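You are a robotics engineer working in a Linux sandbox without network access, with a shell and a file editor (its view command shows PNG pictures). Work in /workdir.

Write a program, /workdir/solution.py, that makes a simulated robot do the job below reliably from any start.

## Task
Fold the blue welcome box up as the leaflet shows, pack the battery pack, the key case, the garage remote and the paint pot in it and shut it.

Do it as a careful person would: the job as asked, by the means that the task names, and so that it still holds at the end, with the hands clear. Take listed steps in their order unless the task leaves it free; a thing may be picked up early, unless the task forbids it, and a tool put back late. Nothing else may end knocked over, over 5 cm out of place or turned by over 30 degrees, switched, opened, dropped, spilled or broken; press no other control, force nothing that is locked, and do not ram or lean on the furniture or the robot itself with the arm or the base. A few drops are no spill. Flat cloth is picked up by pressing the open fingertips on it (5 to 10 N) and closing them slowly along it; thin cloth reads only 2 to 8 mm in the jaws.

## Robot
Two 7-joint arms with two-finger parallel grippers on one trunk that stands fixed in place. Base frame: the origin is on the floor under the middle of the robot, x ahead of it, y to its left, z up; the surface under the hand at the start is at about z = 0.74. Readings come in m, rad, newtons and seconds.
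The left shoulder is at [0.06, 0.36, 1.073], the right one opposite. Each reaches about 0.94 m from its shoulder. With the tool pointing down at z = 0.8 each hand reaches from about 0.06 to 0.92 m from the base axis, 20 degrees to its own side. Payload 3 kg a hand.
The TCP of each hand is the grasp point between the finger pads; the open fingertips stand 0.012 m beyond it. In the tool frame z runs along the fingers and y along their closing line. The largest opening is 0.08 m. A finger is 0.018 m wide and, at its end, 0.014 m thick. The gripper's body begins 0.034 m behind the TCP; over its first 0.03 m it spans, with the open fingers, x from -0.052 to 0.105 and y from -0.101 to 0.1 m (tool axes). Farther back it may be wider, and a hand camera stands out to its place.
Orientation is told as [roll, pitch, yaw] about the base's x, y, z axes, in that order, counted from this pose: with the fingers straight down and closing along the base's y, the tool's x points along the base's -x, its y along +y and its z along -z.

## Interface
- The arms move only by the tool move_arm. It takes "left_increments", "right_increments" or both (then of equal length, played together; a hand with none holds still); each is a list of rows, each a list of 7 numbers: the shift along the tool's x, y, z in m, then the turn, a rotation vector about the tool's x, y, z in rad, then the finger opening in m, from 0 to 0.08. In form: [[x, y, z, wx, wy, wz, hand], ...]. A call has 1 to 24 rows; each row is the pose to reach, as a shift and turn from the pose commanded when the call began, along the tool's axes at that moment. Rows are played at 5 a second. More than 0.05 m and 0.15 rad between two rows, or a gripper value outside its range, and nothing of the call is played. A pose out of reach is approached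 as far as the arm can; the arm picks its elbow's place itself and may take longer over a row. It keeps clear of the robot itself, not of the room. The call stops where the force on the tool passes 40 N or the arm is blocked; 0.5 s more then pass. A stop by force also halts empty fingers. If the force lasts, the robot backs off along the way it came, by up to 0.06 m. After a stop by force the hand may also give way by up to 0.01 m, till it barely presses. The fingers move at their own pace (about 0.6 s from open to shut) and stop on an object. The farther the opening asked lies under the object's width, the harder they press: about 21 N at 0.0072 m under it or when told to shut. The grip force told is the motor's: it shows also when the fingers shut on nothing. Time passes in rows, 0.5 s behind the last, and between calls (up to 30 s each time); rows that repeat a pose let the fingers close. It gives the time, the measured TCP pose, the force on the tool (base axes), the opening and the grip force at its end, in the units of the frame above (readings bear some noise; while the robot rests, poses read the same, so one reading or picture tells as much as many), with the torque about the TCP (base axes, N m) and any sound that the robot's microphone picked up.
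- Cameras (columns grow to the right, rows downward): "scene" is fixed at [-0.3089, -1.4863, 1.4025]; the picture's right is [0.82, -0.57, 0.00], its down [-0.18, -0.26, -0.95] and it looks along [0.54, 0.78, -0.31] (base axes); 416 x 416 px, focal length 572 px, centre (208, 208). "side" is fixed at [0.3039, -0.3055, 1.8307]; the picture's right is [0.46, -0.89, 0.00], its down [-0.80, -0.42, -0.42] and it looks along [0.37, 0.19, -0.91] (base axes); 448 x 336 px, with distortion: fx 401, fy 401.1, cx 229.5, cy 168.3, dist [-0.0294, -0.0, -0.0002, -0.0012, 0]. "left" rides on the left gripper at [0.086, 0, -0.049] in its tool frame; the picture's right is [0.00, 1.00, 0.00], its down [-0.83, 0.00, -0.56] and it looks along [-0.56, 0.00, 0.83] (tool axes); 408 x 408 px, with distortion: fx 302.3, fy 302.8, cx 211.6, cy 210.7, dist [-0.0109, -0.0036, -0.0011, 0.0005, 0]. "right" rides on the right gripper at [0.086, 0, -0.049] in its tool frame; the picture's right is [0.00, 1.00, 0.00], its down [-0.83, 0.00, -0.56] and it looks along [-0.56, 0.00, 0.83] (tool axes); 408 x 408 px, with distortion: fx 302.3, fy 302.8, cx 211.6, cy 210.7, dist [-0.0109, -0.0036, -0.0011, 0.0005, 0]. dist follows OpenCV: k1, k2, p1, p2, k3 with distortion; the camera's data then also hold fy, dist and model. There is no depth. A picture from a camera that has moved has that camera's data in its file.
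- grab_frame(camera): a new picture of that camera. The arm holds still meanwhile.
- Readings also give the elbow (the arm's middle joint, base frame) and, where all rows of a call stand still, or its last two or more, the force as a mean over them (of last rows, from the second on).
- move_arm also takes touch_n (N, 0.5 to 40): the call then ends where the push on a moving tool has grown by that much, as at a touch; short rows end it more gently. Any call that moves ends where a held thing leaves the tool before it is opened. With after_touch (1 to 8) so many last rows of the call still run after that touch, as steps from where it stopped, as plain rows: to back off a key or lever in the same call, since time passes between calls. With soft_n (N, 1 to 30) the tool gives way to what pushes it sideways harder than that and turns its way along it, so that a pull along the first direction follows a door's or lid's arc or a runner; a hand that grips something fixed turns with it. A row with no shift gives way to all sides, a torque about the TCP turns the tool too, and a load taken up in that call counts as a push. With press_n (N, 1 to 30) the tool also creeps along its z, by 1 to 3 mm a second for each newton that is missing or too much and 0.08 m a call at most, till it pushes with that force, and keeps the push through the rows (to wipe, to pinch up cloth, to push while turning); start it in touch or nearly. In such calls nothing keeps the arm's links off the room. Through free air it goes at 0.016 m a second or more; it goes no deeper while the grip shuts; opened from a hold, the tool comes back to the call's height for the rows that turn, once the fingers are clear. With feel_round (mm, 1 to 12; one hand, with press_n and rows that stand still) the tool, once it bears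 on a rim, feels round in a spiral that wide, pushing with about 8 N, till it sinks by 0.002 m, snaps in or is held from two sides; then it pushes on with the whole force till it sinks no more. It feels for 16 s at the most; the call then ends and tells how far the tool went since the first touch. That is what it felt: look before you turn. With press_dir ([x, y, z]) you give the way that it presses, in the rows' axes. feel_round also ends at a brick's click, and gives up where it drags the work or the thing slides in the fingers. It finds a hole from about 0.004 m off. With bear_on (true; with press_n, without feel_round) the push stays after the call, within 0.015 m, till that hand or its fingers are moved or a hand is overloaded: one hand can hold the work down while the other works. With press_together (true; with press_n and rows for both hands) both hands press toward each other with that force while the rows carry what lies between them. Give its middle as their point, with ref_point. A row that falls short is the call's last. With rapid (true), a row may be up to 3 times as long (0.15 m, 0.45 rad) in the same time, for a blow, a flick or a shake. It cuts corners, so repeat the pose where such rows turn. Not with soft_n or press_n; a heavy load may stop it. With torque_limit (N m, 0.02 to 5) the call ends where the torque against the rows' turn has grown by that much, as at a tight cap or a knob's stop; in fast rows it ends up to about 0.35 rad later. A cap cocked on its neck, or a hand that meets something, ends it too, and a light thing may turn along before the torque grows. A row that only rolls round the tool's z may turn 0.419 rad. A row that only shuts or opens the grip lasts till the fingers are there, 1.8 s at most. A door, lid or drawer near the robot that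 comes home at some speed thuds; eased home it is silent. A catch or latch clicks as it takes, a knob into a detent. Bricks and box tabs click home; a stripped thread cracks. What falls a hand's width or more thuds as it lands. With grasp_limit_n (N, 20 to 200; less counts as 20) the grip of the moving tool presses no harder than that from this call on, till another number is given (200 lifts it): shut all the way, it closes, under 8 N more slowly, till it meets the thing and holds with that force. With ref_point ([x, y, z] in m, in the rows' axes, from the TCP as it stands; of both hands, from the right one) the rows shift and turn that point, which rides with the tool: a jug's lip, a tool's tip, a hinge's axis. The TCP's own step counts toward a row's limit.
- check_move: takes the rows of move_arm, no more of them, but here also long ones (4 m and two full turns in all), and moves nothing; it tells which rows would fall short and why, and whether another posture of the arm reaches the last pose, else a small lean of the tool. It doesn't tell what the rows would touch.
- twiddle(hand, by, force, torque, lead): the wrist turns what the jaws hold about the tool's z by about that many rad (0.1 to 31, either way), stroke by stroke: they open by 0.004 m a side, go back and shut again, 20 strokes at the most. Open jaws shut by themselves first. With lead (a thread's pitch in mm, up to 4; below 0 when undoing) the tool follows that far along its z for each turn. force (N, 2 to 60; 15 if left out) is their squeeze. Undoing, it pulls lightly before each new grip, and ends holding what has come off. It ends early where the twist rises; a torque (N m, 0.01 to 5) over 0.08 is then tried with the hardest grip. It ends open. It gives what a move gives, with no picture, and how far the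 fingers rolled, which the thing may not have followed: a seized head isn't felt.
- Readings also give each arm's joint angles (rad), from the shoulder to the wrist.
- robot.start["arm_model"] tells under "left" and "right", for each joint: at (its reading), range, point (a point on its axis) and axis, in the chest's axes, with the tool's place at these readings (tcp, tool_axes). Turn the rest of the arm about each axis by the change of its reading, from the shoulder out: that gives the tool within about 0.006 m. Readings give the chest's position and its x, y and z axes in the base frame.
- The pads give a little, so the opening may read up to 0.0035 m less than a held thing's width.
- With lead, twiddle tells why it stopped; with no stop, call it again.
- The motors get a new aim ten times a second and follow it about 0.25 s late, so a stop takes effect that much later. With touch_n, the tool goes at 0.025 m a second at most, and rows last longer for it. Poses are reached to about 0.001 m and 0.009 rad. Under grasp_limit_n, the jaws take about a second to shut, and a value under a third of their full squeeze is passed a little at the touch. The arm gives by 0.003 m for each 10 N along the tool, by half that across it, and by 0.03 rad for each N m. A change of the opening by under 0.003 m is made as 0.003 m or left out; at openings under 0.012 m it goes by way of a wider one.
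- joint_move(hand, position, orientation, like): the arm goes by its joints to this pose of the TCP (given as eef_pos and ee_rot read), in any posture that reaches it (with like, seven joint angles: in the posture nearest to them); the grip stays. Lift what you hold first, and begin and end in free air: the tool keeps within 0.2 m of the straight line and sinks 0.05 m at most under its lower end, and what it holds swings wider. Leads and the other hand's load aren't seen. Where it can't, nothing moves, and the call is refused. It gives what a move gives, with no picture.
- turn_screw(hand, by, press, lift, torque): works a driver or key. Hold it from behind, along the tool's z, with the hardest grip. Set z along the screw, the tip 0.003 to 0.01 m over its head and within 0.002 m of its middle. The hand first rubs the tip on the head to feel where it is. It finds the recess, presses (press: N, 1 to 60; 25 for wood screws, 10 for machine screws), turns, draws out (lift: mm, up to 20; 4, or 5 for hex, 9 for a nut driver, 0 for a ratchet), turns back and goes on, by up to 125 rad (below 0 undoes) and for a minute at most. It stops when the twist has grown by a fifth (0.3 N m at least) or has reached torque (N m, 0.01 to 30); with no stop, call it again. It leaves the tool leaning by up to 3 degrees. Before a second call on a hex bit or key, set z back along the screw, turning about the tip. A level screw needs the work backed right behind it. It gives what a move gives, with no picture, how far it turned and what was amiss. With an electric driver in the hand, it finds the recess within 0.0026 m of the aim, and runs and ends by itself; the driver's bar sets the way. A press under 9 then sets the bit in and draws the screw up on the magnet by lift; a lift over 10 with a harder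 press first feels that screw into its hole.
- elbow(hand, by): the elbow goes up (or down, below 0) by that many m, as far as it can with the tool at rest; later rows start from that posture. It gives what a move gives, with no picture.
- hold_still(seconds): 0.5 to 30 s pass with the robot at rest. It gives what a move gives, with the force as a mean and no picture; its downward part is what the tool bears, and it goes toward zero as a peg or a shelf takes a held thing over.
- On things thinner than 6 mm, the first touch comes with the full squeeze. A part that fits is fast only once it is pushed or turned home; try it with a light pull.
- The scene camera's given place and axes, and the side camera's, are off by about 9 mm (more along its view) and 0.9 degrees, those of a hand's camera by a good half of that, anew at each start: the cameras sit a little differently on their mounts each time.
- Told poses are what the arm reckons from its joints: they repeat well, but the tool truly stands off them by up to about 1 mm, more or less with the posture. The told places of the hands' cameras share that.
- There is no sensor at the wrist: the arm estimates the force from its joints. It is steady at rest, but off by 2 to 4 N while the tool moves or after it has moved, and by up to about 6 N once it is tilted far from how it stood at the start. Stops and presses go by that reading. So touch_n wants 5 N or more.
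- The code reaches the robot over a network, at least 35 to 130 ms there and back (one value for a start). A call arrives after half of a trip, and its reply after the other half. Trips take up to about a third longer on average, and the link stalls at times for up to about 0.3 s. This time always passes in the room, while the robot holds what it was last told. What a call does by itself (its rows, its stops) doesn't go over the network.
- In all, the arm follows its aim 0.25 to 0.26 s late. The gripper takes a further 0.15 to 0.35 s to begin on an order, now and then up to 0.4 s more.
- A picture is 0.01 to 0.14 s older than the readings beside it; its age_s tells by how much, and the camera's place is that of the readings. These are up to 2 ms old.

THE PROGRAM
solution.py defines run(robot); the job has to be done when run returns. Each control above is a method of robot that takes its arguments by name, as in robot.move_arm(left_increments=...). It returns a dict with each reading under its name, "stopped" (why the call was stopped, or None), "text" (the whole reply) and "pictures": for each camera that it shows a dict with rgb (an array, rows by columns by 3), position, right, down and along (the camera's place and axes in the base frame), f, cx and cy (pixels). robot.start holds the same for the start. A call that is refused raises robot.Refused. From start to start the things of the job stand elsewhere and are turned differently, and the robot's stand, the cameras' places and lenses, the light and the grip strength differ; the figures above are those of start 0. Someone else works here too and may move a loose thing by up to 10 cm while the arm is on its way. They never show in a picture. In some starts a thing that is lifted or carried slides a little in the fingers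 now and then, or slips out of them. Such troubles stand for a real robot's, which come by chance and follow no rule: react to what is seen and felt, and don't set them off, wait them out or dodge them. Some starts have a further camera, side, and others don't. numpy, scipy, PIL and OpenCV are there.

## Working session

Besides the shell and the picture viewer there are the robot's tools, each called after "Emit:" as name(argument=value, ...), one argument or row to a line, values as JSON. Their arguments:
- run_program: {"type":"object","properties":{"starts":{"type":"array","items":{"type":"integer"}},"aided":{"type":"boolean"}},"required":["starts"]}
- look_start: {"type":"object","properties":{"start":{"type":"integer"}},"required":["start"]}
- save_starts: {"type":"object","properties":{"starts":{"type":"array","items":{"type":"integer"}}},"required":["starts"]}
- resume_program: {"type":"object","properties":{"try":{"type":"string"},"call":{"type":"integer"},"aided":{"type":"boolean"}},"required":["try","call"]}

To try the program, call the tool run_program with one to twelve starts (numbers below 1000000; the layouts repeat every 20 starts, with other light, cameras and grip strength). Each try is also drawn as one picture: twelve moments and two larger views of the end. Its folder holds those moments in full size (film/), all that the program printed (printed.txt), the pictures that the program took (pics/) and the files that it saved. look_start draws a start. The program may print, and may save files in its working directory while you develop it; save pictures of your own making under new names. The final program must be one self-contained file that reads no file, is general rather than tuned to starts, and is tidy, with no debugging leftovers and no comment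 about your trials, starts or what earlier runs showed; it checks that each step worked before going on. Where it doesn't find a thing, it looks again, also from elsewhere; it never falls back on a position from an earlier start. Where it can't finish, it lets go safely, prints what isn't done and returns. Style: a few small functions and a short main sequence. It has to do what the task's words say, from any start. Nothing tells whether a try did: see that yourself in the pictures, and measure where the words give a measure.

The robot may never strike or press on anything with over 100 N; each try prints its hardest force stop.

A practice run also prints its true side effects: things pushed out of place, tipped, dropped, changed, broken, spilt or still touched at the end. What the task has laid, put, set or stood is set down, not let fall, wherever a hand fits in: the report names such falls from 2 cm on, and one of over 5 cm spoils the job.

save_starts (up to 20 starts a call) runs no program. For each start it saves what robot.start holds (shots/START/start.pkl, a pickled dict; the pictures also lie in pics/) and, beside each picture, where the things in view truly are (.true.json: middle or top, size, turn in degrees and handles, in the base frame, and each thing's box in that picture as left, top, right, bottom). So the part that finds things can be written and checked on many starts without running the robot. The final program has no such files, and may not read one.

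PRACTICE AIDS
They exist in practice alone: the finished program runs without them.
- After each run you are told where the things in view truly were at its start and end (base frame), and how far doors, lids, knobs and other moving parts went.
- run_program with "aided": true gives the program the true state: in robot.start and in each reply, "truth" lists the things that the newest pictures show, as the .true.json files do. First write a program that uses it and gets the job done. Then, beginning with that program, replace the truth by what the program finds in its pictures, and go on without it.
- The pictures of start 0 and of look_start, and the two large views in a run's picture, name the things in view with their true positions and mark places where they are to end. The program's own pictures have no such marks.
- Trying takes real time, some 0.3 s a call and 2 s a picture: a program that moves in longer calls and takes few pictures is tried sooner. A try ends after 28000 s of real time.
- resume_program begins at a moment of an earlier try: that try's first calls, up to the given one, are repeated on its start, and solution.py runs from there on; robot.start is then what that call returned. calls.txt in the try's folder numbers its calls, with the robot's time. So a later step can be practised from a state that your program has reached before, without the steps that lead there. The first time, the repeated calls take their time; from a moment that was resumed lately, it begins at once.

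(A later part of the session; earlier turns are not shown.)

```bash
cd /workdir && ls && wc -l src/*.py && cat build.sh && ./build.sh && python3 -c "import ast;ast.parse(open('solution.py').read())" && ls runs | tail -12
```

```text
__pycache__
build.sh
dev
pics
runs
shots
solution.py
src
start0
tmp
  157 src/a_motion.py
   83 src/b_box.py
  205 src/c_vision.py
  105 src/d_job.py
  213 src/e_place.py
  239 src/f_fold.py
   84 src/g_shut.py
   76 src/h_main.py
 1162 total
#!/bin/bash
# build.sh final | build.sh [stop-title] [state file]
cd /workdir; cat src/*.py > solution.py
[ "$1" = final ] && exit
echo "STOP = '$1'" >> solution.py
if [ -n "$2" ]; then echo "RESUME = '$(cat $2)'" >> solution.py; else echo "RESUME = None" >> solution.py; fi
cat dev/wrap.py >> solution.py; [ -n "$3" ] && cat $3 >> solution.py; python -m py_compile solution.py
052_start30
053_start21
053_start22
053_start23
053_start27
053_start29
053_start30
054_start29
055_start22
055_start23
055_start27
055_start30
```

```bash
cd /workdir && cat src/a_motion.py src/b_box.py
```

```text
"""Fold the blue welcome box, pack the four things in it and shut it.

Lengths are in mm and angles in degrees; heights count from the table top.
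A hand's pose is (middle between its fingertips, tool axes, finger opening).
"""
import re
from collections import namedtuple
from contextlib import suppress
from copy import copy
from functools import partial
from itertools import product

import cv2
import numpy as np
from scipy.ndimage import map_coordinates
from scipy.optimize import least_squares
from scipy.spatial import ConvexHull
from scipy.spatial.transform import Rotation

X, Y, Z = np.eye(3)
DOWN = np.diag([-1.0, 1.0, -1.0])
TABLE = 740.0
TIP = 12.0  # from the TCP to the fingertips
HALF_WIDTH = 8.8  # of a finger
THICKNESS = 14.0  # of a finger
SIDE = {"left": 1, "right": -1}
SHOULDER = np.array([60.0, 360.0])  # the left one


class Failure(Exception):
    """A step could not be done."""


def rot(axis, angle):
    return Rotation.from_rotvec(np.radians(angle) * np.asarray(axis, float)).as_matrix()


def vec(*values):
    return np.array(values, float)


def ramp(value, *knots):
    """Piecewise linear function through the given (value, result) pairs."""
    return np.interp(value, *zip(*knots))


# ---------------------------------------------------------------- motion


def from_shoulder(points):
    """How far places are from the nearer shoulder. An upright hand cannot come nearer than 300."""
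    return np.linalg.norm(np.abs(points[..., :2]) - SHOULDER, axis=-1)


class Arms:
    """Turns absolute poses into the relative rows of move_arm."""

    def __init__(self, robot):
        self.robot, self.reply = robot, robot.start
        self.aim, self.readings, self.clicks = {}, {}, 0
        for hand in SIDE:
            self.resync(hand, 80)

    def measured(self, hand):
        axes = Rotation.from_euler("xyz", self.reply[hand + "_ee_rot"]).as_matrix() @ DOWN
        return 1000 * np.array(self.reply[hand + "_eef_pos"]) - TABLE * Z + TIP * axes[:, 2], axes

    def gap(self, hand):
        return 1000 * self.reply[hand + "_finger_gap"]

    def give(self, hand):
        """How far something pushes the fingertips off their aim."""
        return self.measured(hand)[0] - self.aim[hand][0]

    def resync(self, hand, gap):
        self.aim[hand], self.readings[hand] = (*self.measured(hand), gap), 1

    def trim(self, hand):
        """Corrects the reckoned aim by a reading that was taken in free air."""
        (place, axes, gap), (true_place, true_axes) = self.aim[hand], self.measured(hand)
        self.readings[hand] += 1
        turn = Rotation.from_matrix(true_axes @ axes.T).as_rotvec() / self.readings[hand]
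        place = place + (true_place - place) / min(self.readings[hand], 3)
        self.aim[hand] = place, Rotation.from_rotvec(turn).as_matrix() @ axes, gap

    def row(self, hand, pose):
        (origin, frame, _), (place, axes, gap) = self.aim[hand], pose
        shift = frame.T @ (place - origin - TIP * (axes - frame)[:, 2]) / 1000
        return np.r_[shift, Rotation.from_matrix(frame.T @ axes).as_rotvec(), gap / 1000].tolist()

    def subdivide(self, paths, step):
        rows = {hand: [self.aim[hand]] for hand in paths}
        for goals in zip(*paths.values()):
            legs = [(rows[hand], *rows[hand][-1][:2], *goal) for hand, goal in zip(paths, goals)]
            legs = [(out, p, q - p, a, Rotation.from_matrix(a.T @ b).as_rotvec(), gap) for out, p, a, q, b, gap in legs]
            count = 1 + int(max(max(np.linalg.norm(leg[2]) / step, np.linalg.norm(leg[4]) / 0.14) for leg in legs))
            for out, place, shift, axes, turn, gap in legs:
                for part in np.arange(1, count + 1) / count:
                    out.append((place + part * shift, axes @ Rotation.from_rotvec(part * turn).as_matrix(), gap))
        return {hand: poses[1:] for hand, poses in rows.items()}

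    def move(self, paths, step=40, **options):
        """Plays {hand: [poses]} together, at no more than step mm a row."""
        rows = self.subdivide(paths, step)
        while any(rows.values()):
            call = {hand + "_increments": [self.row(hand, pose) for pose in rows[hand][:24]] for hand in rows}
            self.reply = self.robot.move_arm(**call, **options)
            self.clicks += self.reply["text"].count("click")
            stopped = self.reply["stopped"] or ""
            if "held thing left" in stopped:
                rows = self.subdivide(self.remainder(rows, stopped), step)
                continue
            short = [hand for hand in rows if hand + " hand out of reach" in self.reply["text"]]
            for hand in rows:
                self.aim[hand], rows[hand] = rows[hand][:24][-1], rows[hand][24:]
            for hand in SIDE if stopped else short:
                self.resync(hand, self.aim[hand][2])
            if stopped or short:
                raise Failure(stopped.split(";")[0] or f"a pose is out of the {short[0]} hand's reach")

    def remainder(self, rows, stopped):
        """What is left to play for both hands after a stop. Card slides out of the fingers on purpose."""
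        count = max(map(len, rows.values()))
        done = min(int((re.findall(r"row (\d+)", stopped) or [count])[0]), count) - 1
        paths = {hand: rows.get(hand, count * [self.aim[hand]])[done:] for hand in SIDE}
        for hand in SIDE:
            self.resync(hand, self.aim[hand][2])
        return paths

    def lift(self, height=120, hands=SIDE):
        """Those hands that are lower stop pushing and go straight up."""
        paths = {}
        for hand in hands:
            (aim, *rest), place = self.aim[hand], self.measured(hand)[0]
            if aim[2] < height - 2:
                paths[hand] = [(place, *rest), (vec(*place[:2], height), *rest)]
        self.move(paths)

    def grip(self, hand, gap):
        self.move({hand: [(*self.aim[hand][:2], gap)]})

    def settle(self, hand, spread):
        """Rows let the elbow drift. This sets it anew, by the third joint's angle in rad: above 0 is outward."""
        joints = self.reply[hand + "_joint angles"]
        if abs(joints[2] - spread) > 0.2:
            like = [joints[0] + joints[2] - spread, joints[1] * np.cos(joints[2]), spread,
                    joints[3], 0, joints[5], joints[6] + joints[4] * np.cos(joints[5])]
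            where = {"position": self.reply[hand + "_eef_pos"], "orientation": self.reply[hand + "_ee_rot"]}
            with suppress(self.robot.Refused):
                self.reply = self.robot.joint_move(hand=hand, like=vec(*like).tolist(), **where)
                self.resync(hand, self.aim[hand][2])

    def hover(self, poses):
        """Moves the hands through free air."""
        self.move({hand: [pose] for hand, pose in poses.items()})
        for hand in poses:
            self.trim(hand)


# ---------------------------------------------------------------- the box


def symmetric(*corners):
    return [*corners, *[(-x, y) for x, y in corners[::-1]]]


def cut_panels():
    """name: (parent, point on the crease, way from the crease outward, corners), on the flat blank."""
    panels = {
        "bottom": (None, (0, 0), Y, symmetric((93, -98), (93, 98))),
        "front wall": ("bottom", (0, -96.5), -Y, symmetric((93, -96.5), (93, -146))),
        "wall top": ("front wall", (0, -144.5), -Y, symmetric((88.5, -144.5), (88.5, -152.9))),
        "inner wall": ("wall top", (0, -151.4), -Y, symmetric((89, -151.4), (86.1, -198.3))),
        "back wall": ("bottom", (0, 96.5), Y, symmetric((93, 96.5), (93, 146))),
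        "lid": ("back wall", (0, 144.6), Y, symmetric((88.5, 144.6), (88.5, 328.5))),
        "flap": ("lid", (0, 327.5), Y, symmetric((82.6, 327.5), (70.6, 367.8))),
    }
    for where, sign in SIGN.items():
        for name, parent, (x, y), way, corners in (
            ("tab", "inner wall", (50, -199), -Y, [(33, -198), (35, -201.3), (66, -201.3), (68, -198)]),
            ("side", "bottom", (91.5, 0), sign * X, [(91.5, -94.6), (139.9, -94.6), (139.9, 94.6), (91.5, 94.6)]),
            ("front ear", where + " side", (112, -93.2), -Y,
             [(95, -93.2), (95, -153.6), (128, -153.6), (138, -133.7), (138, -93.2)]),
            ("back ear", where + " side", (132, 93.1), Y,
             [(95, 93.1), (138, 93.1), (138, 128.3), (128, 148.6), (95, 148.6)]),
            ("wing", "lid", (87, 296), sign * X,
             [(87, 149.4), (100, 154.7), (110, 165), (118, 177), (127.4, 195), (127.4, 305.6), (87, 322)]),
        ):
            panels[f"{where} {name}"] = parent, (sign * x, y), way, [(sign * a, b) for a, b in corners]
    return panels


def rim(corners, spacing):
    """Points along the edges of a polygon that lies on the table."""
    lines = zip(np.array(corners), np.roll(corners, 1, axis=0))
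    flat = np.vstack([np.linspace(a, b, 1 + int(np.linalg.norm(b - a) / spacing), False) for a, b in lines])
    return np.c_[flat, np.full(len(flat), CARD / 2)]


CARD = 3.0
SIGN = {"near": -1, "far": 1}
PANELS = cut_panels()
EARS = [f"{where} {end} ear" for end in ("front", "back") for where in SIGN]
WINGS = [where + " wing" for where in SIGN]
CORNERS = {name: rim(panel[3], np.inf) for name, panel in PANELS.items()}
EDGES = {name: rim(panel[3], 5) for name, panel in PANELS.items()}


class Box:
    """Where the box lies and how far it is folded. Its x points away from the robot and its y to the lid."""

    def __init__(self):
        self.place = np.zeros(3)  # x, y, yaw
        self.lid_side = 1  # 1 with the lid to the robot's left, else -1
        self.angles = dict.fromkeys(PANELS, 0.0)

    def axes(self):
        return rot(Z, self.place[2]) * [1, self.lid_side, 1]

    def to_base(self, points):
        return points @ self.axes().T + vec(*self.place[:2], 0)

    def from_base(self, points):
        return (points - vec(*self.place[:2], 0)) @ self.axes()

    def moved(self, place):
        other = copy(self)
        other.place = place
        return other

    def folded(self, points=CORNERS, eye=1000 * Z):
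        """Where the given points of each panel now are in the base frame, on the face that the eye sees."""
        frames, result = {None: (self.axes(), vec(*self.place[:2], 0))}, []
        for name, (parent, crease, way, _) in PANELS.items():
            (axes, origin), pivot = frames[parent], vec(*crease, CARD / 2)
            turned, hinge = axes @ rot((way[1], -way[0], 0), self.angles[name]), origin + axes @ pivot
            frames[name] = turned, hinge - turned @ pivot
            face = CARD / 2 * np.clip((eye - hinge) @ turned[:, 2] / 10, -1, 1)
            result.append(hinge + (points[name] - pivot + face * Z) @ turned.T)
        return result
```

```bash
cd /workdir && cat src/d_job.py src/e_place.py
```

```text
# ---------------------------------------------------------------- hands and eyes together

FRONT, BACK = 90, -90  # the hands, by the end of the box they work at: the yaw that turns their camera outward


def pose(place, yaw, gap, lean=0, tilt=0):
    """At yaw 0 the fingers close along y. The wrist leans toward -y, and tilts away from the camera's side."""
    return vec(*place), rot(X, lean) @ rot(Z, yaw) @ rot(Y, tilt) @ DOWN, gap


class Job:
    """The robot and what it has found out. Poses are given in the box's frame."""

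    def __init__(self, robot):
        self.robot, self.arms, self.box = robot, Arms(robot), Box()
        self.mounts = {hand: np.zeros(6) for hand in SIDE}  # how the cameras sit off their told places
        self.offsets = {hand: np.zeros(3) for hand in SIDE}  # where each hand feels the card, less where it is seen
        self.things, self.support, self.room, self.workplace = {}, None, None, None

    def hand(self, end):
        return "right" if end * self.box.lid_side > 0 else "left"

    def in_base(self, end, place, axes, gap):
        box = self.box
        return box.to_base(place) + self.offsets[self.hand(end)], box.axes() @ axes * [1, box.lid_side, 1], gap

    def move(self, paths, step=40, **options):
        paths = {self.hand(end): [self.in_base(end, *p) for p in path] for end, path in paths.items()}
        self.arms.move(paths, step, **options)

    def hover(self, poses):
        self.arms.hover({self.hand(end): self.in_base(end, *p) for end, p in poses.items()})

    def make_way(self, hand):
        """Takes the other hand to its own side."""
        self.arms.lift()
        self.arms.hover({other: pose((450, 310 * SIDE[other], 200), 90 * SIDE[hand], 80) for other in SIDE.keys() - {hand}})

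    def reach(self, poses, height=85):
        """Brings the hands to free places, from above."""
        self.arms.lift(height, map(self.hand, poses))
        self.hover({end: (vec(*place[:2], max(place[2], height)), *rest) for end, (place, *rest) in poses.items()})
        self.move({end: [p] for end, p in poses.items()}, 25)

    def give(self, end):
        return self.arms.give(self.hand(end)) @ self.box.axes()

    def height(self, end):
        return self.arms.measured(self.hand(end))[0][2] - self.offsets[self.hand(end)][2]

    def bear(self, end, touch, force):
        """From the pose touch, pushes down with the force in N. The arm gives outward, so it aims a little inward."""
        hand, lack = self.hand(end), force
        place, axes, gap = self.in_base(end, *touch)
        way = vec(*(SHOULDER * (1, SIDE[hand]) - place[:2]) / 1300, -1)
        for stiffness in (ramp(from_shoulder(place), (340, 5), (450, 3)), 3.5, 3, 3):
            if lack > 2.5:
                place = place + lack / stiffness * way
                self.arms.move({hand: [(place, axes, gap)]}, 3.5)
                lack = force - self.arms.reply[hand + "_force"][2]

    def press(self, end, spot, force, gap=80, yaw=None, lean=0):
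        """Holds the flat card down on the table."""
        level, yaw = CARD + HALF_WIDTH * abs(np.radians(lean)), end if yaw is None else yaw
        self.reach({end: pose((*spot, level + 5), yaw, gap, lean)})
        self.bear(end, pose((*spot, level), yaw, gap, lean), force)
        if self.give(end)[2] < force / 10 or self.height(end) > level + 3:
            raise Failure("the card does not lie flat under the fingers")
        self.offsets[self.hand(end)][2] += self.height(end) - level

    def look(self, hand):
        return View(self.robot.grab_frame(camera=hand)["pictures"][hand], self.mounts[hand])

    def overview(self, x=430):
        """Pictures of the whole table."""
        self.arms.lift()
        views = []
        for shift in (130, -130):
            self.arms.hover({hand: pose((x, 230 * side + shift, 440), 0, 80, tilt=10) for hand, side in SIDE.items()})
            views += [self.look(hand) for hand in SIDE]
        return views

    def close_view(self, ends=(FRONT, BACK), yaw=None):
        stands = {FRONT: (0, -170, 170), BACK: (0, 340, 170)} if yaw is None else {FRONT: (-30, -90, 170), BACK: (-30, 250, 170)}
        self.reach({end: pose(stands[end], end if yaw is None else yaw, 80) for end in ends})
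        for end in ends:
            self.arms.settle(self.hand(end), 0.6)
        return [self.look(self.hand(end)) for end in ends]

    def fit(self, views):
        bent = [name for name, angle in self.box.angles.items() if angle != 0]
        hits = np.concatenate(fit_box(self.box, views, bent))
        return hits.sum() > max(40, 0.6 * len(hits))

    def inspect(self, expected=(), ends=(FRONT, BACK)):
        """Looks where the box is now, and how far the creases stand that are expected at new angles."""
        self.box.angles.update(expected)
        views = self.close_view(ends)
        for name in expected:
            search_angle(self.box, views, name, np.arange(0, 111, 5))
        if not self.fit(views):
            raise Failure("the box does not look as it should")
        return views


# ---------------------------------------------------------------- carrying things

GRIP_HEIGHT, CARRY_HEIGHT = 6, 75
SPOTS = dict(zip(THINGS, [(-40, 43), (40, -36), (40, 43), (-40, -36)]))  # in the box
HAND_OUTLINE = rim([(40, 101), (52, 0), (40, -101), (-40, -101), (-105, -30), (-105, 30), (-40, 101)], 30)


class Grip(namedtuple("Grip", "hand yaw tilt width opening")):
    def at(self, place, gap=0):
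        return pose(place, self.yaw, gap, tilt=self.tilt)


def look_around(job, wanted=THINGS):
    """Finds the wanted things, from further stands if need be."""
    job.things = {}
    for x in (430, 560, 340):
        seen = find_things(job.overview(x))
        job.things = {**{name: seen[name] for name in seen if on_map(job.room, seen[name][0][None]) > -20}, **job.things}
        if all(name in job.things for name in wanted):
            return
    raise Failure("not found: " + ", ".join(name for name in wanted if name not in job.things))


def footprint(job, name):
    (middle, turn), (length, width, _) = job.things[name], THINGS[name]
    return rim(symmetric((length / 2, -width / 2), (length / 2, width / 2)), 5) @ rot(Z, turn).T + vec(*middle, 0)


def choose_grip(job, name):
    """A grip that the arm can reach and that keeps off the leaflet, the box and the other things."""
    (middle, turn), (length, width, _) = job.things[name], THINGS[name]
    hand, middle = "left" if middle[1] > 0 else "right", vec(*middle, 0)
    card = np.vstack(job.box.folded(EDGES))
    obstacles = np.vstack([card[card[:, 2] > 8], Z, *[footprint(job, other) for other in job.things if other != name]])
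    grips = []
    for offset, tilt in product(range(0, 360, 90 if length > width else 15), (0, 12, 24)):
        twist = (turn + offset + 90 * SIDE[hand] + 180) % 360 - 180
        yaw, span = twist - 90 * SIDE[hand], length if offset % 180 else width
        axes = rot(Z, yaw)
        play = (np.abs((obstacles - middle) @ axes)[:, :2] - (HALF_WIDTH, span / 2 + THICKNESS)).max(axis=1).min()
        room = on_map(job.room, HAND_OUTLINE @ axes.T + middle).min() + 12
        stretch = from_shoulder(middle + 219 * axes @ rot(Y, tilt) @ Z) - 310
        merit = min(play, 14) + min(room, 0) + min(stretch, 0) - (span - width) / 8 - tilt / 4
        merit -= ramp(abs(twist), (0, 0), (135, 0.8), (180, 6))
        grips.append((merit, Grip(hand, yaw, tilt, span, np.clip(span + 2 * play - 6, span + 6, 80))))
    return max(grips)[1]


def bare_share(job, name, hand):
    """How much of the place where the thing was last seen now looks like table or card."""
    view, middle = job.look(hand), vec(*job.things[name][0], 0)
    points = middle + 0.85 * (footprint(job, name) - middle) + 9 * Z
    return lookup(np.float32(view.table | view.card), view.project(points)).mean()


def approach(job, name):
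    """Brings the open fingers just above a thing, and follows it if it is moved meanwhile."""
    arms = job.arms
    for sheen in (0.25, 0.7, 0.7, 0.7, 0.85):  # a thing's top can shine like the table
        expected, grip = job.things[name][0], choose_grip(job, name)
        job.make_way(grip.hand)
        arms.hover({grip.hand: grip.at((*expected, 170), 80)})
        arms.settle(grip.hand, 0)
        job.things.update(find_things([job.look(grip.hand)]))
        middle, new = job.things[name][0], choose_grip(job, name)
        if np.linalg.norm(middle - expected) < 20 and new.hand == grip.hand:
            arms.hover({new.hand: new.at((*middle, CARRY_HEIGHT), new.opening)})
            arms.move({new.hand: [new.at((*middle, 32), new.opening)]}, 25)
            if bare_share(job, name, new.hand) < sheen:
                return new
            if middle is expected:
                break
    raise Failure(f"the {name} is no longer where it was")


def lower(job, grip, place, gap):
    """Goes down to the place, or until something is touched."""
    with suppress(Failure):
        job.arms.move({grip.hand: [grip.at(place, gap)]}, 3, touch_n=10)


def carry(job, name, spot, turn):
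    """Picks a thing up and sets it down on the spot, its gripped width at the angle turn."""
    arms, grip = job.arms, approach(job, name)
    hand, middle, low = grip.hand, job.things[name][0], GRIP_HEIGHT + job.offsets[grip.hand][2]
    lower(job, grip, (*middle, low + CARD * on_map(drawn(job.box.folded()), middle[None])[0]), grip.opening)
    arms.grip(hand, 0)
    if abs(arms.gap(hand) - grip.width) > 6:
        raise Failure(f"the fingers missed the {name}")
    arms.move({hand: [grip.at((*middle, CARRY_HEIGHT))]}, 25)
    grip, place = grip._replace(yaw=turn - 90 * SIDE[hand]), spot + low * Z
    arms.hover({hand: grip.at((*spot[:2], CARRY_HEIGHT))})
    lower(job, grip, place, 0)
    if abs(arms.gap(hand) - grip.width) > 6 or arms.measured(hand)[0][2] > place[2] + 10:
        raise Failure(f"the {name} has not come down in its place")
    arms.grip(hand, min(grip.width + 8, 80))
    arms.lift(85, [hand])
    job.things[name] = spot[:2], turn + 90 * (grip.width == THINGS[name][1])
    if bare_share(job, name, hand) > 0.8:
        raise Failure(f"the {name} is not to be seen where it was set down")


def park(job, name, zone):
    """Sets a thing down on the nearest free place outside the zone."""
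    middle, others = job.things[name][0], drawn([footprint(job, other) for other in job.things if other != name])
    margins = [job.support - 60, job.room - 110, CELL * distance_to(zone) - 60, CELL * distance_to(others) - 75,
               from_shoulder(MAP) - 380, 680 - from_shoulder(MAP), MAP[..., 1] * np.sign(middle[1])]
    cost = np.linalg.norm(MAP - middle, axis=-1) + (np.minimum(margins, 0) ** 2).sum(axis=0)
    carry(job, name, vec(*MAP.reshape(-1, 2)[cost.argmin()], 0), 0)


def pack(job, name):
    if name not in job.things:
        look_around(job, [name])
    grip = choose_grip(job, name)
    if grip.tilt or grip.width > THINGS[name][1]:
        park(job, name, drawn([job.box.to_base(WORK_AREA)]))
    carry(job, name, job.box.to_base(vec(*SPOTS[name], CARD)), job.box.place[2])


# ---------------------------------------------------------------- getting ready

WORK_AREA = at_height(symmetric((45, -275), (165, -180), (165, 330), (75, 400)), 0)
TRAY_AREA = at_height(symmetric((30, -135), (110, -110), (165, 330)), 0)


def survey(job):
    """Finds the blank, the table and the things; the blank's outline also tells how the cameras sit."""
    views, mounts = job.overview(), list(job.mounts.values())
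    search_box(job.box, views)
    if np.concatenate(fit_box(job.box, views, mounts=mounts)).sum() < 300:
        raise Failure("the blank is not to be seen")
    close = job.close_view(yaw=0) + job.close_view()
    if any(hits.sum() < 0.6 * len(hits) for hits in fit_box(job.box, views + close, mounts=mounts)):
        raise Failure("the pictures of the blank do not agree")
    job.support, job.room = map_table(job.box, views)
    job.things = find_things(views)


def aside(box):
    """The box slid lengthwise until its lid lies before the robot, where both arms can work on it side by side."""
    return box.moved(vec(*box.to_base((-200 - box.place[1] * box.lid_side) * Y)[:2], box.place[2]))


def discomfort(job, box):
    """How much a place for the blank lacks in reach, in support, and in room for the hands and the elbows."""
    def at(*points, box=box):
        return box.to_base(at_height(points, 0))

    hands = np.vstack([at((210, -200), (215, -100), (215, 0), (215, 100), (210, 200), (150, 340)),
                       at((150, -100), (150, 100), (232, 265), (232, 335), box=aside(box))])
    elbows = on_map(job.room, at((-100, 600), (-100, -640)))
    edges = on_map(job.support, at((-140, -160), (-140, 320)))
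    stretch = from_shoulder(np.vstack([at((-116, -165), (-101, 245), (0, 385)), at((0, -93), box=aside(box))])) - 340
    lack = np.minimum(np.r_[on_map(job.room, hands).min(), elbows / 3, edges / 4, stretch / 4], 0)
    return lack @ lack + np.abs(box.place - (520, -50 * box.lid_side, 0)) @ (0.4, 0.2, 2)


def work_areas(box):
    return [box.to_base(WORK_AREA), aside(box).to_base(TRAY_AREA)]


def choose_workplace(job):
    def cost(box):
        zone = grown(drawn(work_areas(box)), 9)
        return discomfort(job, box) + 20 * sum(on_map(zone, footprint(job, name)).any() for name in job.things)

    places = product(range(390, 600, 10), range(-140, 141, 20), range(-12, 13, 3))
    boxes = sorted((job.box.moved(vec(*place)) for place in places), key=partial(discomfort, job))
    return min(boxes[:150], key=cost).place


def make_room(job):
    """Chooses where to fold, and moves the things that lie there or on the way."""
    if len(job.things) < len(THINGS):
        look_around(job)
    job.workplace = choose_workplace(job)
    box, there = job.box, job.box.moved(job.workplace)
    swept = [panel for place in np.linspace(box.place, there.place, 12) for panel in box.moved(place).folded()]
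    finger = vec(-124, 165 * PANELS[handle(job)][2][1], 0) + rim(symmetric((30, -20), (30, 20)), np.inf)
    zone = drawn([*swept, box.to_base(finger), *work_areas(there)])
    for name in THINGS:
        if CELL * on_map(distance_to(zone), footprint(job, name)).min() < 8:
            park(job, name, zone)
    job.inspect()


def handle(job):
    """The ear by which the blank is slid: away from the leaflet, well on the table and within reach."""
    ears = job.box.to_base(vec((-116, -150, 0), (-132, 145, 0)))
    margins = np.min([on_map(job.support, ears), from_shoulder(ears) - 305, (40, 39)], axis=0)
    return ("near front ear", "near back ear")[margins.argmax()]


def slide(job, end, grip, goal):
    """Pinches upright card and slides the box to the goal by it."""
    box, path = job.box, []
    job.make_way(job.hand(end))
    job.reach({end: pose(grip, 0, 46)})
    job.move({end: [pose(grip, 0, 0)]})
    for box.place in np.linspace(box.place, goal, 12):
        path.append(job.in_base(end, *pose(grip, 0, 0)))
    job.arms.move({job.hand(end): path}, 12)
    job.move({end: [pose(grip, 0, 40)]})
    job.inspect()
    if (np.abs(box.place - goal) > (8, 12, 2.5)).any():
        raise Failure("the box did not follow the hand")


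def slide_blank(job, ear):
    slide(job, FRONT if "front" in ear else BACK, (-116, PANELS[ear][1][1], 25), job.workplace)
```

```bash
cd /workdir && cat src/f_fold.py
```

```text
# ---------------------------------------------------------------- folding

RESTS = {  # where creases are to come to rest when they are let go
    "near side": (35, 60), "back wall": (2, 20), "flap": (45, 72),
    **dict.fromkeys(EARS, (78, 104)), **dict.fromkeys(WINGS, (81, 105)),
}


def swung(way, angle):
    """The level direction way, turned upward by the angle."""
    return np.cos(np.radians(angle)) * way + np.sin(np.radians(angle)) * Z


def feel_edge(job, end, way, touch):
    """Moves the poses touch(push) against an edge that faces way, and learns where that edge really is."""
    job.move({end: [touch(-6)]}, 4)
    job.move({end: [touch(-4)]})
    free = job.give(end) @ way
    for push in (1.5, 3, 4.5, 6, 7.5):
        job.move({end: [touch(push)]}, 2)
        felt = job.give(end) @ way - free
        if felt > 1.5:
            job.offsets[job.hand(end)] += (felt - push) * job.box.axes() @ way
            return
    raise Failure("the card's edge is not to be felt")


def fold_over(job, end, name, length, push, top, gap=0, lean=0):
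    """The side of the fingers takes a panel's edge along upward, then pushes the panel over to the angle top."""
    (_, crease, way, _), start = PANELS[name], max(job.box.angles[name] - 1, 0)
    low = min(6, 0.8 * length * swung(way, start)[2] - 0.8 + lean / 6)

    def touch(angle, push, shift=0):
        edge = vec(*crease, CARD / 2) + length * swung(way, angle) + CARD / 2 * swung(way, angle - 90)
        overlap = ramp(angle, (start, low), (start + 70, max(low + 1.5, 4.5))) * swung(way, max(angle, 90))
        sag = 0.2 * max(push, 0) * way[0] * Z
        return pose(edge - overlap - sag + ((HALF_WIDTH if way[1] else THICKNESS) - push) * way + shift, end, gap, lean)

    job.reach({end: touch(start, -6, 8 * Z)})
    if start < 4:
        feel_edge(job, end, way, partial(touch, start))
    else:
        job.move({end: [touch(start, -6), touch(start, 0), touch(start, push)]}, 4)
    angles = np.r_[start + vec(0, 1.5, 4, 7, 11, 15), start + 20:top - 10:6, top - vec(9, 6, 4, 2, 1, 0, 0, 0)]
    job.move({end: [touch(a, ramp(a, (10, push), (50, 1.3 * push), (90, 3), (150, 0))) for a in angles]})
    job.move({end: [touch(a, -3, 6 * Z) for a in range(top - 10, 90, -12)] + [touch(90, -3, 20 * Z - end / 3 * Y)]})


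def stands(job, name):
    low, high = RESTS[name]
    return low <= job.box.angles[name] <= high


def check_angle(job, name):
    job.inspect({name: np.mean(RESTS[name])})
    if not stands(job, name):
        raise Failure(f"the {name} stands at {job.box.angles[name]:.0f} degrees")


def fold_ear(job, name):
    """Card springs back by half, so an ear that is to stand is folded right over."""
    sign = SIGN[name.split()[0]]
    end, length = (FRONT, 60) if "front" in name else (BACK, 55)
    if not stands(job, name):
        job.press(-end, (33 * sign, 137 * np.sign(end)), 20, lean=-8 * np.sign(end))
        if job.box.angles[name] < 3:
            job.press(end, (116 * sign, -130 * np.sign(end)), 10, gap=0)
        fold_over(job, end, name, length, 2.8, 169)
        check_angle(job, name)


def on_ear(end, sign, out, up, angle):
    """The outer finger touches an ear, out from the side's crease and up from its own; the side is at the angle."""
    point = vec(91.5 * sign, -93.2 * np.sign(end), CARD / 2) + out * swung(sign * X, angle) + up * swung(sign * X, angle + 90)
    return pose(point - 40 * sign * X, end, 80, 6 if end == FRONT else 0)


def push_side(job, where):
    """Pushes a side upright by its front ear. The finger slides up the ear's edge, so that friction helps."""
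    sign, start = SIGN[where], job.box.angles[where + " side"]
    job.press(BACK, (-16 * sign, 14), 29, lean=-12)
    job.reach({FRONT: on_ear(FRONT, sign, 54, 27, start)})
    angles = np.r_[start, start + 3, np.arange(start + 7, 90, 6), 90]
    job.move({FRONT: [on_ear(FRONT, sign, 44.5, ramp(a, (start, 27), (90, 35)), a) for a in angles]}, 8)
    job.move({FRONT: [on_ear(FRONT, sign, 40, 35, 90)] * 2})


def join_sides(job):
    """The back hand tips the half-raised near side upright from above, and ends on both back ears."""
    start = job.box.angles["near side"]
    job.reach({BACK: on_ear(BACK, -1, 44.5, 50.5, start + 4)})
    first = [on_ear(BACK, -1, 38.5, 46, angle) for angle in np.linspace(start + 2, 62, 4)]
    then = [pose(on_ear(BACK, -1, 44, up, angle)[0] + THICKNESS * X, BACK, 80) for up, angle in np.linspace((34, 67), (37.5, 90), 6)]
    job.move({BACK: first + then + [pose((0, 93, 38), BACK, 80)]}, 8)


def raise_sides(job):
    """Ends with the back hand on the box's bottom, where its palm keeps the back ears and so the sides in."""
    if job.box.angles["near side"] < 35:
        push_side(job, "near")
        job.move({FRONT: [on_ear(FRONT, -1, 47, 32, angle) for angle in range(90, 39, -10)]})
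        check_angle(job, "near side")
    push_side(job, "far")
    job.inspect({"far side": 90}, [BACK])
    join_sides(job)
    job.reach({FRONT: pose((0, -93, 55), FRONT, 80)}, 70)
    job.move({FRONT: [pose((0, -93, 41), FRONT, 80)]}, 5)
    job.move({FRONT: [pose((0, -93, 41), FRONT, 72)] * 2})
    if not 44 < job.height(FRONT) < 51:
        raise Failure("the sides are not upright")
    job.press(BACK, (0, 86), 24, gap=14)
    job.inspect({"near side": 87, "far side": 87}, [FRONT])


def front_edge(wall, top, inner, length=47.9, under=0.0):
    """A point of the inner wall when the three creases of the front are at these angles."""
    return (vec(0, -96.5, CARD / 2) + 48 * swung(-Y, wall) + 6.9 * swung(-Y, wall + top)
            + length * swung(-Y, wall + top + inner) + under * swung(-Y, wall + top + inner - 90))


def curl_front(job):
    """Takes the front up by its edge once, so that a finger will fit under it."""
    def curl(angle, push):
        return pose(front_edge(angle, 0.7 * angle, 0.6 * angle) + (0, push - 10.1, -0.7), 0, 0)

    job.reach({FRONT: pose(curl(0, -6)[0] + 8 * Z, 0, 0)})
    feel_edge(job, FRONT, -Y, partial(curl, 0))
    job.move({FRONT: [curl(a, ramp(a, (10, 4.3), (27, 7), (36, 5))) for a in (0, 0.5, 1.2, 2.5, 4, 6, 8, 10, *range(12, 37, 3))]})
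    job.move({FRONT: [curl(angle, (angle - 36) / 3) for angle in range(32, 11, -4)] + [curl(12, -15)]})
    job.box.angles["wall top"] = 8
    job.inspect({"front wall": 10}, [FRONT])


def roll_front(job):
    """Rolls the front up and over the ears, and ends astride it."""
    def roll(wall, back):
        top, inner = ramp(wall, (0, 0), (36, 25), (90, 48)), ramp(wall, (0, 0), (36, 22), (90, 42))
        point = front_edge(wall, top, inner, under=1.5) - 15 * swung(-Y, max(90, wall + top + inner))
        return pose(point - (29 + back) * Y, 0, 32)

    job.reach({FRONT: roll(10, 12)})
    job.move({FRONT: [roll(angle, 0) for angle in np.linspace(10, 66, 17)]})
    for back in (2, 4, 0):
        job.move({FRONT: [roll(angle, back) for angle in np.linspace(70, 90, 7)]})
        with suppress(Failure):
            return job.move({FRONT: [pose((0, y, z), 0, 32) for y, z in ((-89 - back, 40), (-93, 24))]}, 3, touch_n=20)
    raise Failure("the inner wall does not go down")


def pinch_front(job):
    """Pinches the inner wall upright, so that its tabs stand over their slots."""
    for _ in range(6):
        job.move({FRONT: [pose((0, -93, 24), 0, 14)] * 2 + [pose((0, -93, 28), 0, 0)] * 8})
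        if 7.5 < job.arms.gap(job.hand(FRONT)) < 10.5:
            return
        job.move({FRONT: [pose((0, -93, 27), 0, 30)] * 3 + [pose((0, -93, 24), 0, 30)]})
    raise Failure("the inner wall does not come upright")


def latch_front(job):
    """Eases the pinch so that it can slide, and pushes the tabs in with the palm."""
    for force in (29, 31, 31):
        if job.arms.clicks < 2:
            pinch_front(job)
            y = job.give(FRONT)[1] - 93.5
            job.move({FRONT: [pose((0, y, 28), 0, 7)] * 2})
            with suppress(Failure):
                job.bear(FRONT, pose((0, y, 6), 0, 7), force)
            job.move({FRONT: [pose((0, -93, job.height(FRONT) - 1), 0, 30)] * 3 + [pose((0, -93, 24), 0, 30)]}, 5)


def seat_front(job):
    """Presses on the front wall's top, which drives its tabs fully into their slots."""
    job.reach({FRONT: pose((0, -91, 56), FRONT, 80)})
    job.bear(FRONT, pose((0, -91, 50), FRONT, 80), 27)
    if not 48 < job.height(FRONT) < 52.5:
        raise Failure("the front wall has not gone home")
    job.arms.lift(85, [job.hand(FRONT)])


def fold_walls(job):
    if job.arms.clicks < 2:
        raise_sides(job)
        for _ in range(3):
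            if job.box.angles["front wall"] < 6:
                curl_front(job)
        roll_front(job)
        latch_front(job)
    seat_front(job)
    job.box.angles.update({"wall top": 86, "inner wall": 94})
    job.inspect({"front wall": 90, "near side": 88, "far side": 88})
    if min(job.box.angles[name] for name in ("front wall", "near side", "far side")) < 78:
        raise Failure("the walls do not stay up")


def fold_flap(job):
    """The flap is left short of square: its spring against the front wall is what keeps the lid shut."""
    if not stands(job, "flap"):
        job.press(FRONT, (0, 185), 23, gap=60)
        if job.box.angles["flap"] < 5:
            job.press(BACK, (0, 350), 10)
        fold_over(job, BACK, "flap", 39.5, 4.8, 113, gap=80)
        check_angle(job, "flap")


def crack_wings(job):
    """A wing is too stiff to be lifted flat. One hand pins it down while the other tips the box toward it."""
    def tipped(angle, gap=0):
        turn, pivot = rot(Y, sign * angle), vec(90 * sign, 0, CARD / 2)
        place = pivot + turn @ (vec(0, -93, height) - pivot) + ramp(angle, (0, 0), (20, 3)) * Z
        return place, turn @ rot(Y, tilt) @ DOWN, gap

    for sign, height, tilt in ((1, 6, 0), (-1, 18, 18)):
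        job.reach({FRONT: tipped(0, 40)})
        job.move({FRONT: [tipped(0)]})
        job.press(BACK, (101 * sign, 245), 23, yaw=-90 - 90 * sign)
        job.move({FRONT: [tipped(angle) for angle in np.linspace(3, 39, 12)]})
        job.move({FRONT: [tipped(angle) for angle in np.linspace(35, 0, 8)]})
        job.move({FRONT: [tipped(0, 40)]})
    job.box.angles.update(dict.fromkeys(WINGS, 8))
    job.inspect()
    seat_front(job)


def shift_box(job, away):
    there = job.box.moved(job.workplace)
    slide(job, FRONT, (0, -93, 25), (aside(there) if away else there).place)
    if not away:
        seat_front(job)


def fold_wing(job, name):
    sign = SIGN[name.split()[0]]
    if not stands(job, name):
        job.press(FRONT, (-12 * sign, 188), 26)
        fold_over(job, BACK, name, 38.5, 7, 176, lean=-11 - 2 * sign)
        check_angle(job, name)
```

```bash
cd /workdir && cat src/g_shut.py src/h_main.py
```

```text
# ---------------------------------------------------------------- shutting


def lid_corner(angle):
    """The crease between lid and flap, with the lid swung up from the table by the angle; 180 is shut."""
    return vec(0, 96.5, CARD / 2) + 48.1 * swung(Y, np.clip(angle - 10, angle / 2, 90)) + 182.9 * swung(Y, angle)


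def against(point, lean):
    """The front hand with the side of its fingertips on a point."""
    return pose(point - HALF_WIDTH * swung(Y, lean), FRONT, 80, lean)


def crease_back(job):
    """Lifts the lid by its flap once, so that the back wall will rise ahead of the lid."""
    def by_flap(angle, gap=0):
        lean = ramp(angle, (10, 0), (50, 35))
        return pose(lid_corner(angle) + 16.5 * swung(Y, 90 + lean), 0, gap, lean)

    job.reach({BACK: pose((0, 329, 18), 0, 50), FRONT: pose((0, -93, 25), 0, 30)})
    job.move({BACK: [by_flap(0)], FRONT: [pose((0, -93, 25), 0, 0)]})
    job.move({BACK: [by_flap(angle) for angle in np.linspace(0, 75, 11)]})
    job.move({BACK: [by_flap(angle) for angle in np.linspace(68, 17, 8)] + [by_flap(17, 40)]})
    job.move({FRONT: [pose((0, -93, 25), 0, 30)]})
    job.box.angles["lid"] = 1
    check_angle(job, "back wall")
    seat_front(job)


def swing_lid(job):
    """The back hand pushes the lid up and over, while the front hand keeps the box from sliding."""
    def behind(angle, inward=None, off=0):
        lean, gap = ramp(angle, (50, -33), (90, -25)), ramp(angle, (60, 14), (120, 70))
        if inward is None:
            inward = ramp(angle, (30, 4.5), (50, 9), (85, 20), (105, 33), (132, 35), (156, 100))
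        point = lid_corner(angle) + CARD / 2 * swung(Y, max(angle - 90, lean)) - inward * swung(Y, max(angle, 90 + lean))
        return pose(point + (gap / 2 + THICKNESS + off) * swung(Y, lean), 0, gap, lean)

    stop, angles = vec(0, -98.5, 42), range(10, 131, 5)
    job.reach({FRONT: pose((0, -113, 42), FRONT, 80), BACK: pose((0, 400, 110), 0, 14)})
    job.hover({FRONT: against(stop, 15), BACK: behind(9, -75, 12)})
    job.move({BACK: [behind(9, 0, 8)]}, 15)
    job.move({BACK: [behind(a) for a in angles], FRONT: [against(stop, ramp(a, (40, 15), (90, 40))) for a in angles]})
    job.move({FRONT: [pose((0, -200, 100), FRONT, 80, 30)]})
    job.move({BACK: [behind(angle) for angle in range(132, 157, 3)]})


def clamp(angle, y=98.5, gap=70):
    """The back hand with one fingertip behind the back wall and the other on the lid."""
    along, behind = swung(Y, angle), vec(0, y, 41)
    way = behind - lid_corner(angle)
    across = (way @ along + np.sqrt(gap ** 2 - way @ way + (way @ along) ** 2)) * along - way
    return pose(behind + across / 2, 0, gap, np.degrees(np.arctan2(-across[2], -across[1])))


def tuck_flap(job):
    """The front hand bends the flap in behind the front wall while the lid comes down, then presses the lid home."""
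    def on_flap(lid, flap, out):
        return against(lid_corner(lid) + out * swung(Y, lid + flap) + CARD / 2 * swung(Y, lid + flap - 90), 20)

    angles = np.linspace(163.5, 171, 6)
    job.move({BACK: [clamp(162, 106), clamp(162)]}, 5)
    job.move({FRONT: [on_flap(162, 0, 40), on_flap(162, 45, 33)]})
    job.move({FRONT: [on_flap(162, flap, 33) for flap in range(50, 111, 5)]})
    job.move({BACK: [clamp(a) for a in angles], FRONT: [on_flap(a, 272 - a, ramp(a, (164, 32), (171, 19))) for a in angles]})
    job.move({BACK: [clamp(174)]})
    job.move({FRONT: [pose((0, y, z), FRONT, 80, 20) for y, z in ((-113, 62), (-110, 100), (-76, 100))]}, 20)
    job.move({FRONT: [pose((0, -76, 59), FRONT, 80, 20)]}, 6)
    if job.give(FRONT)[2] > 3:
        raise Failure("the lid does not go in")
    job.move({FRONT: [pose((0, -76, 52), FRONT, 80, 20)] * 3}, 3)
    job.move({BACK: [clamp(165, 96), clamp(165, 96), clamp(160, 110)]}, 6)


def shut_lid(job):
    swing_lid(job)
    tuck_flap(job)
    job.arms.lift(130)
    job.box.angles.update({"back wall": 88, "flap": 88, "near wing": 90, "far wing": 90})
    job.inspect({"lid": 92})
    if job.box.angles["back wall"] + job.box.angles["lid"] < 176:
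        raise Failure("the lid has come up again")


# ---------------------------------------------------------------- the job


def let_go(job):
    """Sets down what is carried, opens what is pinched and lifts the hands clear."""
    arms = job.arms
    for hand in SIDE:
        (place, axes, gap), width = arms.aim[hand], arms.gap(hand)
        if gap == 0 and width > 25:
            with suppress(Failure):
                arms.move({hand: [(vec(*place[:2], GRIP_HEIGHT), axes, 0)]}, 5, touch_n=10)
        if width > gap + 1.2:
            with suppress(Failure):
                arms.move({hand: [(*arms.measured(hand), np.clip(width + 12, 46, 80))] * 3})
    for hands in (SIDE, ["left"], ["right"], ["left"]):
        with suppress(Failure):
            arms.lift(130, hands)


def take_stock(job):
    """Finds the box, the angles of its creases and the things anew."""
    box, views, place = job.box, job.overview(), job.box.place
    job.things = find_things(views)
    if not job.fit(views):
        box.place = place
        search_box(box, views)
        job.fit(views)
    job.inspect({name: box.angles[name] for name in ("near side", "far side", "front wall", "lid", "flap", *EARS, *WINGS)})


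def attempt(job, title, step):
    """Tries a step up to four times and tells whether it worked."""
    for earlier in range(4):
        try:
            if earlier:
                take_stock(job)
            step(job)
            return True
        except (Failure, job.robot.Refused) as failure:
            print(f"Could not {title}: {failure}.")
            let_go(job)
    return False


def steps(job):
    yield "find the blank", survey
    yield "make room", make_room
    first = handle(job)
    yield f"fold the {first}", partial(fold_ear, name=first)
    yield "slide the blank", partial(slide_blank, ear=first)
    for name in EARS:
        if name != first:
            yield f"fold the {name}", partial(fold_ear, name=name)
    yield "fold the walls", fold_walls
    yield "crease the wings", crack_wings
    yield "slide the box aside", partial(shift_box, away=True)
    yield "fold the flap", fold_flap
    for name in WINGS:
        yield f"fold the {name}", partial(fold_wing, name=name)
    yield "slide the box back", partial(shift_box, away=False)
    for name in THINGS:
        yield f"pack the {name}", partial(pack, name=name)
    yield "crease the back wall", crease_back
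    yield "shut the lid", shut_lid


def run(robot):
    job = Job(robot)
    ahead = steps(job)
    for title, step in ahead:
        if not attempt(job, title, step):
            print("Not done:", ", ".join([title, *dict(ahead)]))
            return
    print("The box is folded, packed and shut.")
```

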